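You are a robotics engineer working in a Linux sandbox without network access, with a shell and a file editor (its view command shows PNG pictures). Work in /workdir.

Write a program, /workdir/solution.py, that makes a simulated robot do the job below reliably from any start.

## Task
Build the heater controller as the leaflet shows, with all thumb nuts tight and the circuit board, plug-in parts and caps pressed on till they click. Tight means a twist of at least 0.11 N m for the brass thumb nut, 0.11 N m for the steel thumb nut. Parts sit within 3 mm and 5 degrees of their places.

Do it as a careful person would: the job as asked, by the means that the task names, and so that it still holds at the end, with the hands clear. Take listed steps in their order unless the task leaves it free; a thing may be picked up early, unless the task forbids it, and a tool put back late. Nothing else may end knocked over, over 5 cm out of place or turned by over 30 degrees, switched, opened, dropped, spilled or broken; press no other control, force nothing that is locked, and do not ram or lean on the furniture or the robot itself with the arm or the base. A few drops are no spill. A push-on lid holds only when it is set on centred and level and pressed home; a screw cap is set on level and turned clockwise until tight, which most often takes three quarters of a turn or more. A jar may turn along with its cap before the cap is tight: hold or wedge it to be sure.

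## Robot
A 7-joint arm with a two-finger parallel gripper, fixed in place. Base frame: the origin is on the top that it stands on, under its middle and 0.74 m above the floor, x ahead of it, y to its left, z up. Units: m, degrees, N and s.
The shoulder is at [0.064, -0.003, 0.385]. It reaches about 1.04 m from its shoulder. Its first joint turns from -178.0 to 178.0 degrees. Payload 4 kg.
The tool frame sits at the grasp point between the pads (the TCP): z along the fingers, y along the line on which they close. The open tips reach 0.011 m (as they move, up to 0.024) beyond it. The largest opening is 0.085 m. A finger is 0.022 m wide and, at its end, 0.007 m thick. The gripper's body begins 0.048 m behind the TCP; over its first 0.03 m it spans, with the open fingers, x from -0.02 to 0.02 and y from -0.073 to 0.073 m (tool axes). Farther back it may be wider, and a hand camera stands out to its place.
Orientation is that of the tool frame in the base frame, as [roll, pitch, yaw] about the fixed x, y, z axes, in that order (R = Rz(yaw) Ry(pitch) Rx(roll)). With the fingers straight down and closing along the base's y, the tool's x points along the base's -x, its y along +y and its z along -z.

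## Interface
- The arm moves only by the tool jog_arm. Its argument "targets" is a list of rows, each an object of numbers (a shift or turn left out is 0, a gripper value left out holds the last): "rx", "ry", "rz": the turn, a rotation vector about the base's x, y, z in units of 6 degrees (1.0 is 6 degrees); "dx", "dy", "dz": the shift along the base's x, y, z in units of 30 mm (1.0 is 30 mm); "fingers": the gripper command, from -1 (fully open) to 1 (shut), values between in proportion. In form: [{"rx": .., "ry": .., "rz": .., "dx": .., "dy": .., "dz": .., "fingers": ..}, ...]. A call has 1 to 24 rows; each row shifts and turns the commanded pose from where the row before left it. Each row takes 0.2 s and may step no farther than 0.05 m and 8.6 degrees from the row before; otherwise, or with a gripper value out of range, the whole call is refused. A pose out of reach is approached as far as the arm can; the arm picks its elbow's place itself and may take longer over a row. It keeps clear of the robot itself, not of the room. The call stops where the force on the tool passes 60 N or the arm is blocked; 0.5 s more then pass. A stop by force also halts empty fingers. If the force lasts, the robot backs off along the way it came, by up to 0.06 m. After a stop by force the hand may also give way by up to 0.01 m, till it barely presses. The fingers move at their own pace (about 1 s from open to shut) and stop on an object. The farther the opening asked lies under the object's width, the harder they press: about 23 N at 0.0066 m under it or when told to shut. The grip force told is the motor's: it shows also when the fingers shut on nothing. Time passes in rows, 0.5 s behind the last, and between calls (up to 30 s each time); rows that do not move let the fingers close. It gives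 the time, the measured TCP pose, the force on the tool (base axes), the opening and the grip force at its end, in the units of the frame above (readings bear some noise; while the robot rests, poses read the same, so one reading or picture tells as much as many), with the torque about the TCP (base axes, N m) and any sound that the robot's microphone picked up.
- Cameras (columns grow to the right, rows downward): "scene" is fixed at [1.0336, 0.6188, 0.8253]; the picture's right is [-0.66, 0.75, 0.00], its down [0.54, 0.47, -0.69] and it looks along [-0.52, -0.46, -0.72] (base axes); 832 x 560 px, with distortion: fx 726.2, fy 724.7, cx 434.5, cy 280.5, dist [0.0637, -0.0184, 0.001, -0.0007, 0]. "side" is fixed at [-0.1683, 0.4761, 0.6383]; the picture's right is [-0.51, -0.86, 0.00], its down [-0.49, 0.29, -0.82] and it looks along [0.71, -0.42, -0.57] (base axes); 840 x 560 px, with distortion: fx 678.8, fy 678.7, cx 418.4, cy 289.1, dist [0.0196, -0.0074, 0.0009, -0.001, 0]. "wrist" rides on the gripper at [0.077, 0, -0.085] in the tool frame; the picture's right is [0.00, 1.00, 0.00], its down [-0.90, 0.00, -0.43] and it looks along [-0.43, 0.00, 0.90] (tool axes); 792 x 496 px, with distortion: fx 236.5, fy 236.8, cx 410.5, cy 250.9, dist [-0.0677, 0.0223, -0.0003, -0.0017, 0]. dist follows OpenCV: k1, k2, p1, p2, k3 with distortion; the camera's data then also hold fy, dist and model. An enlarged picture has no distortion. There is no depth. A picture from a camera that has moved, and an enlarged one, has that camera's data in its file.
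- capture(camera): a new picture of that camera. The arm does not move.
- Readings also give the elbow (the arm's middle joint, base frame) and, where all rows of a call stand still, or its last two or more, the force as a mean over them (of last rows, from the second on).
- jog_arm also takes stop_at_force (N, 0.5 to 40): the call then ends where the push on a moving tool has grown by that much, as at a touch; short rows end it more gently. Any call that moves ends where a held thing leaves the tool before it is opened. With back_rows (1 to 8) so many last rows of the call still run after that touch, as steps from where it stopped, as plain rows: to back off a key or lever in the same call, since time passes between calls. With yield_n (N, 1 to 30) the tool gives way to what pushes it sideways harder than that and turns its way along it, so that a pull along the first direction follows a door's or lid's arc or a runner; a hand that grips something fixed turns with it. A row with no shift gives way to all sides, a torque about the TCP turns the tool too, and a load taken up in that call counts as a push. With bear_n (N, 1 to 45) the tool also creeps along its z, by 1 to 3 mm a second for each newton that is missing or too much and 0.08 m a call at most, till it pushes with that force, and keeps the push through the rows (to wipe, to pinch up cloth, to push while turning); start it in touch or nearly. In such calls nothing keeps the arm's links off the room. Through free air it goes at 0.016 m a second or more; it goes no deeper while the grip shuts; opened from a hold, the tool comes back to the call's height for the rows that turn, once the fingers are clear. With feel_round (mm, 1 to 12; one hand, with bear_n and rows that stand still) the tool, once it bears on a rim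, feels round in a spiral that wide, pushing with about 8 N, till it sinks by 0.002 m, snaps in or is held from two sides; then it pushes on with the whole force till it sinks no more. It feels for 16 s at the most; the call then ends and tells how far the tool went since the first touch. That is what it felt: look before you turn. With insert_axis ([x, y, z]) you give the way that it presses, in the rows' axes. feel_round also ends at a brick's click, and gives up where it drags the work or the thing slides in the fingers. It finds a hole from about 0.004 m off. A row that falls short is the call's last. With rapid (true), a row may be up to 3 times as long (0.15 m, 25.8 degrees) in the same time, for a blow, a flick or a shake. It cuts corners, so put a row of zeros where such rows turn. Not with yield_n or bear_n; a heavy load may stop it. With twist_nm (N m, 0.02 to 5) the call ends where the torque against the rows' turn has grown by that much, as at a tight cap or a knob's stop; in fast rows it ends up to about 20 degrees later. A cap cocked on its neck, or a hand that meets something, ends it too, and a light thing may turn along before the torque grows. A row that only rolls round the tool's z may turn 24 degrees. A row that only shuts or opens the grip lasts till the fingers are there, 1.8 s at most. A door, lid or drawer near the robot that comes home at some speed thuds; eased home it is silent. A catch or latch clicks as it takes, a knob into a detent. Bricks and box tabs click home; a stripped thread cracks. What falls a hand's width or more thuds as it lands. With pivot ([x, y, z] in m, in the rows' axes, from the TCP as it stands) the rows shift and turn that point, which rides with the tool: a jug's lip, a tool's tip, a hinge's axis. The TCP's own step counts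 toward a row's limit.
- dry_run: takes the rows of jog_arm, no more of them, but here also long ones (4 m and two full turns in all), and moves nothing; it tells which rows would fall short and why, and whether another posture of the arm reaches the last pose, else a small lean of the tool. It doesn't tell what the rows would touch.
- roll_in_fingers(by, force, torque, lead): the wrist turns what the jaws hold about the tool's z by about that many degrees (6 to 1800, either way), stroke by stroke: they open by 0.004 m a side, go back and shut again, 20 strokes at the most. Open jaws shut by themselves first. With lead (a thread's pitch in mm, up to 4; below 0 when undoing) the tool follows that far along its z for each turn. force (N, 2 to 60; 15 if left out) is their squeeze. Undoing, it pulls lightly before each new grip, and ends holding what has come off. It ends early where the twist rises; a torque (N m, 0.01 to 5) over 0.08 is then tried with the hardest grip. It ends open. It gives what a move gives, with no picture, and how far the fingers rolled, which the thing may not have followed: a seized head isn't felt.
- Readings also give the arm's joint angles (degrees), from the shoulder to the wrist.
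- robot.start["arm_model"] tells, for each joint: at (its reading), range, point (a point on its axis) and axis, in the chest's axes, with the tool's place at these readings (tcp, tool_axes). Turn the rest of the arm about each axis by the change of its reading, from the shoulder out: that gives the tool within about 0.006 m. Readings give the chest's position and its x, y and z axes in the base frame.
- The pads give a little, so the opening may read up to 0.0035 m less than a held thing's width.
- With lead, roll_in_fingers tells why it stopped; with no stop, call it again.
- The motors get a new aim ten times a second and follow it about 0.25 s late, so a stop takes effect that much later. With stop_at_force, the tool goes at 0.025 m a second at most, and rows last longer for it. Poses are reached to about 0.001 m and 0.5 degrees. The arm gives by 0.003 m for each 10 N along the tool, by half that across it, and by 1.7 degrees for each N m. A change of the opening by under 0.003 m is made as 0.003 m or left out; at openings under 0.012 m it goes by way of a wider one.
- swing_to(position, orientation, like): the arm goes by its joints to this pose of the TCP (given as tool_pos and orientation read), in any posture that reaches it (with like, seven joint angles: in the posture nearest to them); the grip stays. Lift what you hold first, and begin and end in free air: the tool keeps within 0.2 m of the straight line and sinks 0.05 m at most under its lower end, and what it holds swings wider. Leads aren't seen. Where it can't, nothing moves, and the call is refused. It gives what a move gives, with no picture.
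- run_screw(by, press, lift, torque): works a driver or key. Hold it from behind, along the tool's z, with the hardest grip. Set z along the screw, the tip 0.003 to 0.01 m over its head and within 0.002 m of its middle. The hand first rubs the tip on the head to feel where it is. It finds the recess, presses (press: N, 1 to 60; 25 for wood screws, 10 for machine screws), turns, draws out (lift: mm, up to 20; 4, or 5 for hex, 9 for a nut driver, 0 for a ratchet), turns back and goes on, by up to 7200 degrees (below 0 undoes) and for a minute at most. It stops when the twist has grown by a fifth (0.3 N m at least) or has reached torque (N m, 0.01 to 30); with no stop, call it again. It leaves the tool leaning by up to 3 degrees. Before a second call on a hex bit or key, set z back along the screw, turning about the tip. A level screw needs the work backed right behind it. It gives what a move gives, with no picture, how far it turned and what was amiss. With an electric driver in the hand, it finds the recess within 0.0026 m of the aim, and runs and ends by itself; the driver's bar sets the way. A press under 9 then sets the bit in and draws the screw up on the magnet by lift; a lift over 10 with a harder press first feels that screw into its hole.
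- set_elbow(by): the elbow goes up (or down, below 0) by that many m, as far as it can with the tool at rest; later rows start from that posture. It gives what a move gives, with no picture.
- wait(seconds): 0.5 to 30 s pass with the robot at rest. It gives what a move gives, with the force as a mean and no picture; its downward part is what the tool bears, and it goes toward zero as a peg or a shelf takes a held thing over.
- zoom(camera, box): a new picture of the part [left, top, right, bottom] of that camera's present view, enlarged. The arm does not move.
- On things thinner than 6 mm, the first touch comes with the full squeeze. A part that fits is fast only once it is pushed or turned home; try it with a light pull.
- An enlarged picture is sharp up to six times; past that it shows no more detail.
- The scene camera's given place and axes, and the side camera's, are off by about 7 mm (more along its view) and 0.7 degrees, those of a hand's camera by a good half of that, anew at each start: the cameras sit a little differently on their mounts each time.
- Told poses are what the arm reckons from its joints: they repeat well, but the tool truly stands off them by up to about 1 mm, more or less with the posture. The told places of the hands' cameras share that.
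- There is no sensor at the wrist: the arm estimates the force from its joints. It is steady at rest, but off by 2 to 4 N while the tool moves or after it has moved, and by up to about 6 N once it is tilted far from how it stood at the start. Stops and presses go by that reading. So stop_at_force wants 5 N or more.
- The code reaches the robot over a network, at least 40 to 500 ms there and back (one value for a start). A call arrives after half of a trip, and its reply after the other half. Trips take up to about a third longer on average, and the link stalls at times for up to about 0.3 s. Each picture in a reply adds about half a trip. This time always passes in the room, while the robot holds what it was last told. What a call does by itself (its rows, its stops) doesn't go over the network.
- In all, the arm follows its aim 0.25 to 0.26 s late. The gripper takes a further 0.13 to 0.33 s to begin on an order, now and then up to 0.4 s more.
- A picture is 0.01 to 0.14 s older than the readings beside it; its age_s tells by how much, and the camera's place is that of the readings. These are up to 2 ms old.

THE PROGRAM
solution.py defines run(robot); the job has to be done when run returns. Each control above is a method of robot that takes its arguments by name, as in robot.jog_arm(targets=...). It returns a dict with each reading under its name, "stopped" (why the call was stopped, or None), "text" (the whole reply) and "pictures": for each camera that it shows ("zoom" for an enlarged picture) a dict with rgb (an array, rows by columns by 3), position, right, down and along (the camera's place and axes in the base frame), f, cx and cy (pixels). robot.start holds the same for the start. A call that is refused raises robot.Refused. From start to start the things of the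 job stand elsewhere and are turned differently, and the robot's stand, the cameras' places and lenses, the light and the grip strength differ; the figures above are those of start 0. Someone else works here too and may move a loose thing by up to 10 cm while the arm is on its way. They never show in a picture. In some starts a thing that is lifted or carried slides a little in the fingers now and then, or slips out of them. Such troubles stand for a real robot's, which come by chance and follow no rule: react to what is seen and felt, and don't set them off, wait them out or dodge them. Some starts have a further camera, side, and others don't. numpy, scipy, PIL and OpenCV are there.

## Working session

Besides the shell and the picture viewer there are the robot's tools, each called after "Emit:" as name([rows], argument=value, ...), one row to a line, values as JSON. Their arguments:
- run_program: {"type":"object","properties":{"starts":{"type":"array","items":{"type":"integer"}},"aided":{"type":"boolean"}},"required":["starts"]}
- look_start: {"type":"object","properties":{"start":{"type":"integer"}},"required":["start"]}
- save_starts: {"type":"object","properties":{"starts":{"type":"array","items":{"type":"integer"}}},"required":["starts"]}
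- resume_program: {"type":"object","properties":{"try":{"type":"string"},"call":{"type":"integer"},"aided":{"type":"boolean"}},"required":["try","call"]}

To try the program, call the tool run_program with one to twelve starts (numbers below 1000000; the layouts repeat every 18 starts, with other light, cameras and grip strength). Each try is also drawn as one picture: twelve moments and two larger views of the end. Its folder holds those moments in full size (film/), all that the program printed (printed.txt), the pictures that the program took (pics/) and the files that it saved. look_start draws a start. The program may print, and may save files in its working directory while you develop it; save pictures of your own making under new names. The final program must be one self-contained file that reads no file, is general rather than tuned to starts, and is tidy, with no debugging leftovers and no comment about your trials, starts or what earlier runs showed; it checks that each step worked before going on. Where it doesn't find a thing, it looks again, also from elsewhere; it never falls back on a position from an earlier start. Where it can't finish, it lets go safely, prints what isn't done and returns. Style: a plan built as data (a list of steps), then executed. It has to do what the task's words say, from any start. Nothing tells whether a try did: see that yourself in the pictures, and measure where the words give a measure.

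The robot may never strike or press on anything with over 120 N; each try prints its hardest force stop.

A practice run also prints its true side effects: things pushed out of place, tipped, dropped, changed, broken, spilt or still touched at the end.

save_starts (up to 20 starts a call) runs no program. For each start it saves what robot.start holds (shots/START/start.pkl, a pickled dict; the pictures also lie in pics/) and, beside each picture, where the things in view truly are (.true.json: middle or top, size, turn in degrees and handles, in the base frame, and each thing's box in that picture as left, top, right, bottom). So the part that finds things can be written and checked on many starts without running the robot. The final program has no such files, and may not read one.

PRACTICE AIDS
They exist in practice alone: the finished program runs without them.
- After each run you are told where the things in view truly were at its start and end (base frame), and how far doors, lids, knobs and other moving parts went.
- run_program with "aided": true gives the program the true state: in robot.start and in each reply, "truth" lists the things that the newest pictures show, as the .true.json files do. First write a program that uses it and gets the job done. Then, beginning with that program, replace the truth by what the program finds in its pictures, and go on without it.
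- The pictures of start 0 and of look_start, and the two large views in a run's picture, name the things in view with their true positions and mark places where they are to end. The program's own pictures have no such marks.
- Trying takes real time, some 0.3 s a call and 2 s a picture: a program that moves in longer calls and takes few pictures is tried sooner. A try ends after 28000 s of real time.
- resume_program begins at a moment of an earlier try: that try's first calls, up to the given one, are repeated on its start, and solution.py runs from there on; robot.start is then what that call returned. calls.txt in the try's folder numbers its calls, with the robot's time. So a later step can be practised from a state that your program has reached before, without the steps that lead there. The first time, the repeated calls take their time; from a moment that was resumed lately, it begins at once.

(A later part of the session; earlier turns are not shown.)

```bash
cd /workdir && cat build.sh && wc -l src/* dev/* && cat src/00* src/10_geometry.py src/20_models.py
```

```text
#!/bin/sh
# usage: build.sh [dev script]   (no argument = final file)
cd /workdir
if [ -z "$1" ]; then cat src/*.py > solution.py; else cat src/*.py dev/hook.py "$@" > solution.py; fi
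python3 -m py_compile solution.py
     194 src/10_geometry.py
     211 src/20_models.py
     269 src/30_vision.py
     158 src/35_finder.py
     187 src/40_arm.py
     114 src/50_bench.py
      45 dev/base.py
      43 dev/base_par.pkl
      44 dev/base_par2.pkl
       9 dev/grid.py
      36 dev/hook.py
      65 dev/kin.py
      36 dev/lib.py
   15681 dev/m0.png
   15072 dev/m12.png
   14077 dev/m6.png
      37 dev/m_base.py
      11 dev/m_base2.py
      75 dev/m_parts.py
      41 dev/m_small.py
      88 dev/meas.py
      13 dev/mont.py
   10796 dev/ob0.png
   10893 dev/ob1.png
   11502 dev/ob10.png
   12600 dev/ob2.png
   13452 dev/ob3.png
   12428 dev/ob4.png
   12553 dev/ob5.png
   10633 dev/ob6.png
   13154 dev/ob7.png
   10592 dev/ob8.png
   10076 dev/ob9.png
   10526 dev/ocgr0.png
   10954 dev/ocgr1.png
    6638 dev/ocgr2.png
    9171 dev/ocgr3.png
    6448 dev/ocgr4.png
   11380 dev/ocgr5.png
   10990 dev/ocn0.png
   13384 dev/ocn1.png
   10510 dev/ocn2.png
   12053 dev/ocn3.png
   10749 dev/ocn4.png
   11933 dev/ocn5.png
   11907 dev/oco0.png
   10801 dev/oco1.png
   10662 dev/oco2.png
   10010 dev/oco3.png
    9872 dev/oco4.png
    9952 dev/of0.png
   10998 dev/of1.png
   10896 dev/of18_0.png
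   11813 dev/of2.png
   11111 dev/of3.png
   11804 dev/of40_0.png
   11008 dev/of60_0.png
   10135 dev/of85_0.png
   11072 dev/og0.png
   13457 dev/og1.png
   10469 dev/og2.png
   11853 dev/og3.png
   10753 dev/og4.png
   11865 dev/og5.png
    6747 dev/oh0.png
    9186 dev/oh1.png
    6546 dev/oh2.png
   10684 dev/ol0.png
   10674 dev/ol1.png
   12491 dev/ol2.png
   11249 dev/ol3.png
   10845 dev/op0.png
   13575 dev/op1.png
   10579 dev/op2.png
   12023 dev/op3.png
   11739 dev/oq0.png
   10757 dev/oq1.png
   10611 dev/oq2.png
    9999 dev/oq3.png
   10671 dev/oq4.png
    9225 dev/or0.png
    8265 dev/or1.png
   11145 dev/or2.png
    6089 dev/os0.png
    8288 dev/os1.png
    6763 dev/os2.png
   10339 dev/t.png
       9 dev/t1.py
   10094 dev/t2.png
      14 dev/t_chassis.py
      31 dev/t_find.py
      29 dev/tri.py
      32 dev/tri2.py
      25 dev/truth.py
      26 dev/x_survey.py
  749109 total
"""Builds the heater controller that the leaflet shows.

Things are found by fitting their known edges to pictures of the hand camera. Grasps are chosen by a
small planner that checks reach and clearance. Lengths are in metres unless they are marked with MM.
"""
import itertools
from dataclasses import dataclass, field
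from functools import cache, cached_property

import cv2
import numpy as np
from scipy.optimize import least_squares
from scipy.spatial.transform import Rotation

MM = 1e-3
UP = np.array([0.0, 0.0, 1.0])


# ------------------------------------------------------------------------------------------ frames

def frame(position=(0, 0, 0), rotation=None):
    pose = np.eye(4)
    pose[:3, 3] = position
    if rotation is not None:
        pose[:3, :3] = rotation
    return pose


def shift(x=0.0, y=0.0, z=0.0):
    return frame((x, y, z))


def turn(axis, degrees):
    """A turn about the frame's x, y or z."""
    i, j = {"x": (1, 2), "y": (2, 0), "z": (0, 1)}[axis]
    c, s = np.cos(np.radians(degrees)), np.sin(np.radians(degrees))
    pose = np.eye(4)
    pose[i, i], pose[i, j], pose[j, i], pose[j, j] = c, -s, s, c
    return pose


def inverse(pose):
    return frame(-pose[:3, :3].T @ pose[:3, 3], pose[:3, :3].T)


def apply(pose, points):
    return np.asarray(points) @ pose[:3, :3].T + pose[:3, 3]


def unit(vectors):
    return vectors / np.maximum(np.linalg.norm(vectors, axis=-1, keepdims=True), 1e-12)


def nudged(pose, step):
    """The pose shifted by step[:3] and turned about its own origin by step[3:], in the outer axes."""
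    return frame(pose[:3, 3] + step[:3], cv2.Rodrigues(np.array(step[3:], float))[0] @ pose[:3, :3])


def difference(pose, other):
    """The step that nudges other to pose."""
    spin = Rotation.from_matrix(pose[:3, :3] @ other[:3, :3].T).as_rotvec()
    return np.r_[pose[:3, 3] - other[:3, 3], spin]


def apart(pose, other):
    """Distance and angle (degrees) between two poses."""
    step = difference(pose, other)
    return np.linalg.norm(step[:3]), np.degrees(np.linalg.norm(step[3:]))


def heading(pose):
    return np.degrees(np.arctan2(pose[1, 0], pose[0, 0]))


def lean(pose):
    return np.degrees(np.arccos(np.clip(pose[2, 2], -1, 1)))


def wrapped(degrees):
    return (degrees + 180.0) % 360.0 - 180.0


def hand_down(yaw, tilt=0.0):
    """Fingers down with the camera on the side of yaw; a positive tilt raises the camera's side."""
    return turn("z", yaw) @ turn("y", -tilt) @ turn("x", 180)


# ------------------------------------------------------------------------------------------ shapes

class Shape:
    """Edges (for seeing) and solids (for hiding and clearance) of a rigid thing, drawn in millimetres."""

    def __init__(self, pitch):
        self.pitch = pitch
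        self.edges = np.zeros((0, 13))    # point, direction, the two faces' normals, rounding
        self.solids = np.zeros((0, 7))    # centre, half sizes, 1 for an upright cylinder

    def _add(self, points, direction, normal, other, rounding=0.0):
        columns = [np.broadcast_to(c, points.shape) for c in (points * MM, direction, normal, other)]
        self.edges = np.vstack([self.edges, np.hstack(columns + [np.full((len(points), 1), rounding * MM)])])

    def line(self, a, b, normal, other=None, rounding=0.0):
        a, b = np.array(a, float), np.array(b, float)
        count = max(2, round(np.linalg.norm(b - a) / self.pitch))
        along = (np.arange(count)[:, None] + 1.0) / (count + 1)
        self._add(a + along * (b - a), unit(b - a), normal, normal if other is None else other, rounding)
        return self

    def ring(self, x, y, z, diameter, facing=1, rim=False):
        count = max(12, round(np.pi * diameter / self.pitch))
        angle = np.arange(count) * 2 * np.pi / count
        out = np.column_stack([np.cos(angle), np.sin(angle), 0 * angle])
        self._add(out * diameter / 2 + (x, y, z), np.cross(UP, out), facing * UP, out if rim else facing * UP)
        return self

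    def patch(self, x, y, z, length, width):
        corners = [(x + i * length / 2, y + j * width / 2, z) for i, j in ((-1, -1), (1, -1), (1, 1), (-1, 1))]
        for a, b in zip(corners, corners[1:] + corners[:1]):
            self.line(a, b, UP)
        return self

    def solid(self, x, y, low, high, length, width, cylinder=False):
        row = np.array([x, y, (low + high) / 2, length / 2, width / 2, (high - low) / 2]) * MM
        self.solids = np.vstack([self.solids, np.r_[row, cylinder]])
        return self

    def box(self, x, y, low, high, length, width, rounding=0.0, foot=True):
        centre = np.array([x, y, (low + high) / 2])
        half = np.array([length, width, high - low]) / 2 - rounding
        for axis, i, j in itertools.product(range(3), (-1, 1), (-1, 1)):
            along, normal, other = np.roll(np.eye(3), -axis, axis=0) * [[1], [i], [j]]
            if foot or min(normal[2], other[2]) >= 0:
                middle = centre + half * (normal + other)
                self.line(middle - half * along, middle + half * along, normal, other, rounding)
        return self.solid(x, y, low, high, length, width)

    def cylinder(self, x, y, low, high, diameter, chamfer=0.0, foot=False):
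        self.ring(x, y, high, diameter - 2 * chamfer, rim=True)
        if foot:
            self.ring(x, y, low, diameter - 2 * chamfer, facing=-1, rim=True)
        for i, j in itertools.product((-1, 1), (-1, 1)):
            self.line((x, y, low + chamfer), (x, y, high - chamfer), (i, 0, 0), (0, j, 0), diameter / 2)
        return self.solid(x, y, low, high, diameter, diameter, cylinder=True)

    def joined(self, other):
        both = Shape(self.pitch)
        both.edges, both.solids = np.vstack([self.edges, other.edges]), np.vstack([self.solids, other.solids])
        return both

    def outline(self, eye):
        """Edge points, their directions and whether they face an eye at this place."""
        point, direction, normal, other = np.split(self.edges[:, :12], 4, axis=1)
        rounding = self.edges[:, 12]
        sight = unit(eye - point)
        a, b = np.sum(normal * sight, 1), np.sum(other * sight, 1)
        bulge = unit(normal * np.abs(b)[:, None] + other * np.abs(a)[:, None])
        facing = np.where(rounding > 0, a * b < 0, np.maximum(a, b) > 0.08)
        return point + rounding[:, None] * bulge, direction, facing

    def hides(self, points, eye, grown):
        """Whether the solids, grown by that much, stand between each point and the eye."""
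        half = np.maximum(self.solids[:, 3:6] + grown, 1e-5).T[:, :, None]
        origin = points.T[:, None] - self.solids.T[:3, :, None]
        ray = (eye - points).T[:, None] + 1e-12
        middle, reach = -origin / ray, half / np.abs(ray)
        near, far = np.maximum((middle - reach).max(0), 0), np.minimum((middle + reach).min(0), 1)
        closest = -np.sum(origin[:2] * ray[:2], 0) / np.sum(ray[:2] ** 2, 0)
        x, y = origin[:2] + np.minimum(np.maximum(closest, near), far) * ray[:2]
        return ((near < far) & ((self.solids[:, 6:] == 0) | (x * x + y * y < half[0] ** 2))).any(0)

    def distance(self, points):
        """Each point's distance from the nearest solid; below zero inside."""
        gap = np.abs(points[:, None] - self.solids[:, :3]) - self.solids[:, 3:6]
        round_ = self.solids[:, 6] > 0
        radial = np.linalg.norm(points[:, None, :2] - self.solids[round_, :2], axis=2)
        gap[:, round_, 0], gap[:, round_, 1] = radial - self.solids[round_, 3], -1.0
        return (np.linalg.norm(np.maximum(gap, 0), axis=2) + np.minimum(gap.max(2), 0)).min(1)

    @cached_property
    def corners(self):
        signs = np.array(list(itertools.product((-1, 1), repeat=3)))
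        return (self.solids[:, None, :3] + signs * self.solids[:, None, 3:6]).reshape(-1, 3)

    @cached_property
    def middle(self):
        return (self.corners.min(0) + self.corners.max(0)) / 2

    @cached_property
    def half(self):
        return self.corners.max(0) - self.middle

    @cached_property
    def radius(self):
        return float(np.linalg.norm(self.half))


# ----------------------------------------------------------------------------------------- the kit
# A part's frame has its origin under its middle and z up, as the part sits in the finished controller.
# The chassis' frame lies on its plate: x towards the relay's end, y towards the front.

POST_TOP, STUD_TOP, LID_STUD_TOP, SHAFT_TOP, STANDOFF_TOP, PEG_TOP = 50.4, 41.4, 61.3, 63.7, 8.3, 16.3
STUDS = [(50, 24), (50, -24)]
LID_STUDS = [(89, 59), (-89, -59)]
SHAFTS = {"orange": (-56, 34), "green": (-12, 34)}
BOARD_MIDDLE = (-30, -20)
BOARD_HOLES = [(-37, -22), (-37, 22), (37, 22)]
SOCKETS = {"red": 31.5, "blue": 10.5, "yellow": -10.5, "purple": -31.5}
MAT_TOP, MAT_THICKNESS = -6.3, 11.4
MAT_LOW, MAT_HIGH = (-357, -310), (358, 198)
TABLE_HIGH = (428, 225)


def chassis_shape():
    shape = Shape(3.0).patch(0, 0, 0, 189, 128.6).solid(0, 0, MAT_TOP, 0, 190, 130)
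    profile = [(0, 0), (15.83, 0), (15.83, 2.97), (10.9, 2.97), (10.9, 6.81), (15.83, 6.81), (15.83, 15.83),
               (6.81, 15.83), (6.81, 10.9), (2.97, 10.9), (2.97, 15.83), (0, 15.83)]
    for i, j in itertools.product((-1, 1), (-1, 1)):
        top = [np.array([i * (94.93 - u), j * (64.93 - v), POST_TOP]) for u, v in profile]
        walls = [unit(np.cross(b - a, UP)) * i * j for a, b in zip(top, top[1:] + top[:1])]
        for k, corner in enumerate(top):
            shape.line(corner, top[(k + 1) % len(top)], UP, walls[k])
            if k not in (3, 4, 8, 9):
                shape.line(corner - POST_TOP * UP, corner, walls[k], walls[k - 1])
        shape.solid(i * 87, j * 57, 0, POST_TOP, 15.9, 15.9)
        shape.cylinder(BOARD_MIDDLE[0] + 37 * i, BOARD_MIDDLE[1] + 22 * j, 0, STANDOFF_TOP, 9)
    for x, y in BOARD_HOLES:
        shape.solid(BOARD_MIDDLE[0] + x, BOARD_MIDDLE[1] + y, STANDOFF_TOP, PEG_TOP, 4, 4, cylinder=True)
    for x, y in LID_STUDS:
        shape.solid(x, y, POST_TOP, LID_STUD_TOP, 4.6, 4.6, cylinder=True)
    for x, y in STUDS:
        shape.cylinder(x, y, 0, STUD_TOP, 4.46, chamfer=0.86)
    for x, y in SHAFTS.values():
        shape.box(x, y, 0, 26.7, 17.87, 17.87, rounding=1.05, foot=False)
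        shape.cylinder(x, y, 26.7, SHAFT_TOP, 5.94, chamfer=1.0)
    return shape


def heat_sink_shape():
    shape = Shape(2.0).box(0, 0, 0, 12, 47.7, 79.7, foot=False)
    for k in (-1, 1):
        shape.ring(0, 24 * k, 12, 6.3).line((-20, 39.85 * k, 8), (20, 39.85 * k, 8), (0, k, 0))
        shape.line((23.85 * k, -39.85, 0), (23.85 * k, 39.85, 0), (k, 0, 0))
    return shape


def relay_shape():
    shape = Shape(2.0).box(0, 0, 0, 20.2, 42.8, 59.8).patch(0, 0, 20.2, 35.9, 25.9)
    for k in (-1, 1):
        shape.ring(0, 24 * k, 20.2, 6.0).ring(15 * k, 22, 20.4, 6.9).ring(15 * k, -22, 20.4, 6.9)
    return shape


def board_shape():
    shape = Shape(2.0).box(0, 0, 0, 1.6, 83.9, 55.8, foot=False)
    for x, y in BOARD_HOLES:
        shape.ring(x, y, 1.6, 5.0)
    for x in SOCKETS.values():
        shape.box(x, 0, 1.6, 10.95, 15.75, 17.75, foot=False).patch(x, 0, 10.95, 8.6, 10.6)
    return shape


def plug_shape():
    return Shape(1.2).box(0, 0, 7, 23.9, 13.9, 17.9, rounding=0.8).box(0, 0, 0, 9, 7.9, 9.9, rounding=0.8)


def nut_shape():
    shape = Shape(1.2).cylinder(0, 0, 2.6, 12, 18.0, foot=True).ring(0, 0, 12, 5.6).ring(0, 0, 0, 5.6, facing=-1)
    return shape.cylinder(0, 0, 0, 3.6, 10.0, foot=True)


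def cap_shape(diameter, height):
    return Shape(1.2).cylinder(0, 0, 0, height, diameter, chamfer=0.5, foot=True).ring(0, 0, 0, 6.8, facing=-1)


def panel_shape(length):
    return Shape(3.0).box(0, 0, 0, 49.5, length, 2.85)


def lid_shape():
    shape = Shape(3.0).box(0, 0, 0, 2.5, 194.1, 133.9, foot=False)
    for x, y in LID_STUDS:
        shape.ring(x, y, 2.5, 6.35)
    for x, y in SHAFTS.values():
        shape.ring(x, y, 2.5, 8.3)
    return shape.box(7, -8, 2.5, 17.2, 54, 29.2, rounding=1.9, foot=False).patch(7, -8, 17.2, 46, 21.9)


def bench_shape():
    """The mat and the table, in the chassis' frame."""
    low, high, table = np.array(MAT_LOW), np.array(MAT_HIGH), MAT_TOP - MAT_THICKNESS
    shape = Shape(3.0).solid(*(low + high) / 2, table, MAT_TOP, *(high - low))
    return shape.solid(*(np.array(TABLE_HIGH) - 750), table - 30, table, 1500, 1500)


def leaflet_shape():
    return Shape(3.0).solid(0, -4, -5, 308, 430, 12)


def holders_shape():
    shape = Shape(3.0)
    for k in range(4):
        shape.solid(11.5 + 46.7 * k, 145, MAT_TOP, MAT_TOP + 9, 17, 20)
    return shape


def feet_shape(panel):
    """The wooden feet in which a panel stands."""
    shape = Shape(2.0)
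    for i, j in itertools.product((-1, 1), (-1, 1)):
        shape.box(i * (panel.solids[0, 3] / MM - 7.7), j * 5.6, 0, 14, 14, 7, rounding=0.8, foot=False)
    return shape


@dataclass(eq=False)
class Kind:
    """What a sort of part looks like and how it may lie."""
    shape: Shape
    colour: tuple                   # least and greatest hue, saturation and value, in the light of MAT_COLOUR
    patch: float                    # radius of the coloured patch that it shows from above, mm
    symmetry: int                   # how many like places it has in a turn about its z; 0 for a round part
    rests: tuple = (("x", 0),)      # the turns that bring it from upright to each way that it may lie
    perch: float = 0.0              # how high its holder keeps it over the mat, mm


MAT_COLOUR = np.array([0.75, 0.69, 0.57])
COLOURS = {
    "red": (-14, 11, 0.4, 1, 0.25, 3), "orange": (12, 29, 0.5, 1, 0.35, 3), "brass": (33, 66, 0.45, 1, 0.25, 3),
    "yellow": (38, 62, 0.45, 1, 0.4, 3), "gold": (35, 75, 0.05, 1, 0.7, 3), "green": (100, 152, 0.17, 1, 0.15, 3),
    "teal": (100, 230, 0.06, 1, 0.1, 3), "blue": (205, 240, 0.25, 1, 0.2, 3), "purple": (252, 295, 0.22, 1, 0.2, 3),
    "steel": (-30, 330, 0, 0.17, 0.15, 3), "silver": (-30, 330, 0, 0.35, 0.38, 3),
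    "black": (-30, 330, 0, 0.5, 0, 0.35), "glossy black": (-30, 330, 0, 0.17, 0, 0.6),
}
ANY_SIDE = (("x", 0), ("y", 90), ("x", 90), ("x", 180))
KINDS = {
    "lid": Kind(lid_shape(), COLOURS["glossy black"], 60, 1, perch=8),
    "circuit board": Kind(board_shape(), COLOURS["green"], 27, 1, perch=7.7),
    "vent panel": Kind(panel_shape(106.5), COLOURS["teal"], 0, 2),
    "silver panel": Kind(panel_shape(166.8), COLOURS["silver"], 0, 2),
    "black panel": Kind(panel_shape(166.8), COLOURS["black"], 0, 2),
    "heat sink": Kind(heat_sink_shape(), COLOURS["gold"], 23, 2),
    "relay": Kind(relay_shape(), COLOURS["blue"], 13, 2),
    "orange cap": Kind(cap_shape(28, 16), COLOURS["orange"], 11, 0, ANY_SIDE),
    "green cap": Kind(cap_shape(18, 16), COLOURS["green"], 8, 0, ANY_SIDE),
    **{f"{colour} plug": Kind(plug_shape(), COLOURS[colour], 8, 2, ANY_SIDE) for colour in SOCKETS},
    "brass nut": Kind(nut_shape(), COLOURS["brass"], 8, 0, ANY_SIDE),
    "steel nut": Kind(nut_shape(), COLOURS["steel"], 8, 0, ANY_SIDE),
}
LEAFLET_PLACE = shift(2 * MM, -122 * MM, -5 * MM) @ turn("x", 27.5)


# ---------------------------------------------------------------------------------------- the hand

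OPEN = 0.085
MOUNT = shift(0.0768, 0, -0.0847) @ turn("y", -25.5) @ turn("z", 90)


def tip_reach(opening):
    """How far the finger tips lie beyond the TCP; they swing forward on their links as they close."""
    return np.sqrt(0.0575 ** 2 - (opening / 2 - 0.0057) ** 2) - 0.0335


def hand_shape(opening):
    """What the hand camera sees of the hand."""
    shape, tip, gap = Shape(2.0), tip_reach(opening) / MM, opening / 2 / MM
    for k in (-1, 1):
        shape.pitch = 2.0
        for x, y in ((11, 6.66), (11, 1.57), (-10.7, 0)):
            shape.line((x, k * (gap + y), tip - 36), (x, k * (gap + y), tip - 8), (1, 0, 0))
        shape.pitch = 0.4
        shape.line((-4, k * gap, tip), (4, k * gap, tip), (1, 0, 0))
        shape.line((11, k * (gap + 1.9), tip - 37.15), (11, k * (gap + 6.3), tip - 37.15), (1, 0, 0))
        shape.solid(0, k * (gap + 3.33), tip - 37.2, tip, 21.7, 6.66)
        shape.solid(0, k * (gap + 11), tip - 50, tip - 6, 15, 10)
        for part in (0, 0.33, 0.66, 1):
            y, z = (1 - part) * (gap + 9) + part * 13, (1 - part) * (tip - 46) - part * 72
            shape.solid(0, k * y, z - 9, z + 9, 37, 16)
            shape.solid(0, k * (gap + 25 + part * (60 - gap - 25)), z - 12, z + 6, 28, 20)
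    return shape.solid(0, 0, -150, -55, 40, 70).solid(0, 0, -150, -70, 75, 85)


def lattice(*axes):
    return np.array(list(itertools.product(*axes)), float)


def hand_balls(opening):
    """The hand as balls (x, y, z, radius) in the tool's frame, for clearance."""
    tip, gap = tip_reach(opening) / MM, opening / 2 / MM
    finger = [lattice((-10, -5, 0, 5, 10), (gap + 1, gap + 6), tip - np.array([1, 6, 13, 21, 29, 36]), [1]),
              lattice((-4, 4), [gap + 10], tip - np.array([10, 18, 26, 34]), [5])]
    for part in (0, 0.33, 0.66, 1):
        y, z = (1 - part) * (gap + 9) + part * 13, (1 - part) * (tip - 45) - part * 75
        finger.append(lattice((-11, 0, 11), [y], [z], [9]))
        y, z = (1 - part) * (gap + 25) + part * (53 + 0.3 * gap), (1 - part) * (tip - 51) + part * (tip - 92)
        finger.append(lattice((-7, 7), [y], [z], [8]))
    finger = np.vstack(finger)
    body = [lattice([0], (-20, 0, 20), [-75], [22]), lattice([0], [0], (-105, -135, -170, -215, -260), [46]),
            lattice([-50], (-14, 14), (-88, -110), [16]), lattice([84], [0], [-97], [21]),
            lattice([58], [0], [-115], [16]), lattice([68], (-34, 0, 34), [-155], [20])]
    return np.vstack([finger, finger * (1, -1, 1, 1)] + body) * MM


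def stand_shape():
    """The robot's own stand, mast and column, in the base frame."""
    shape = Shape(3.0).solid(20, 46, 66, 106, 206, 352).solid(0, 0, 0, 66, 196, 196, cylinder=True)
    return shape.solid(-44, 174, 100, 1200, 80, 80, cylinder=True).solid(60, 0, 100, 330, 110, 110, cylinder=True)cat: 'src/00*': No such file or directory
```

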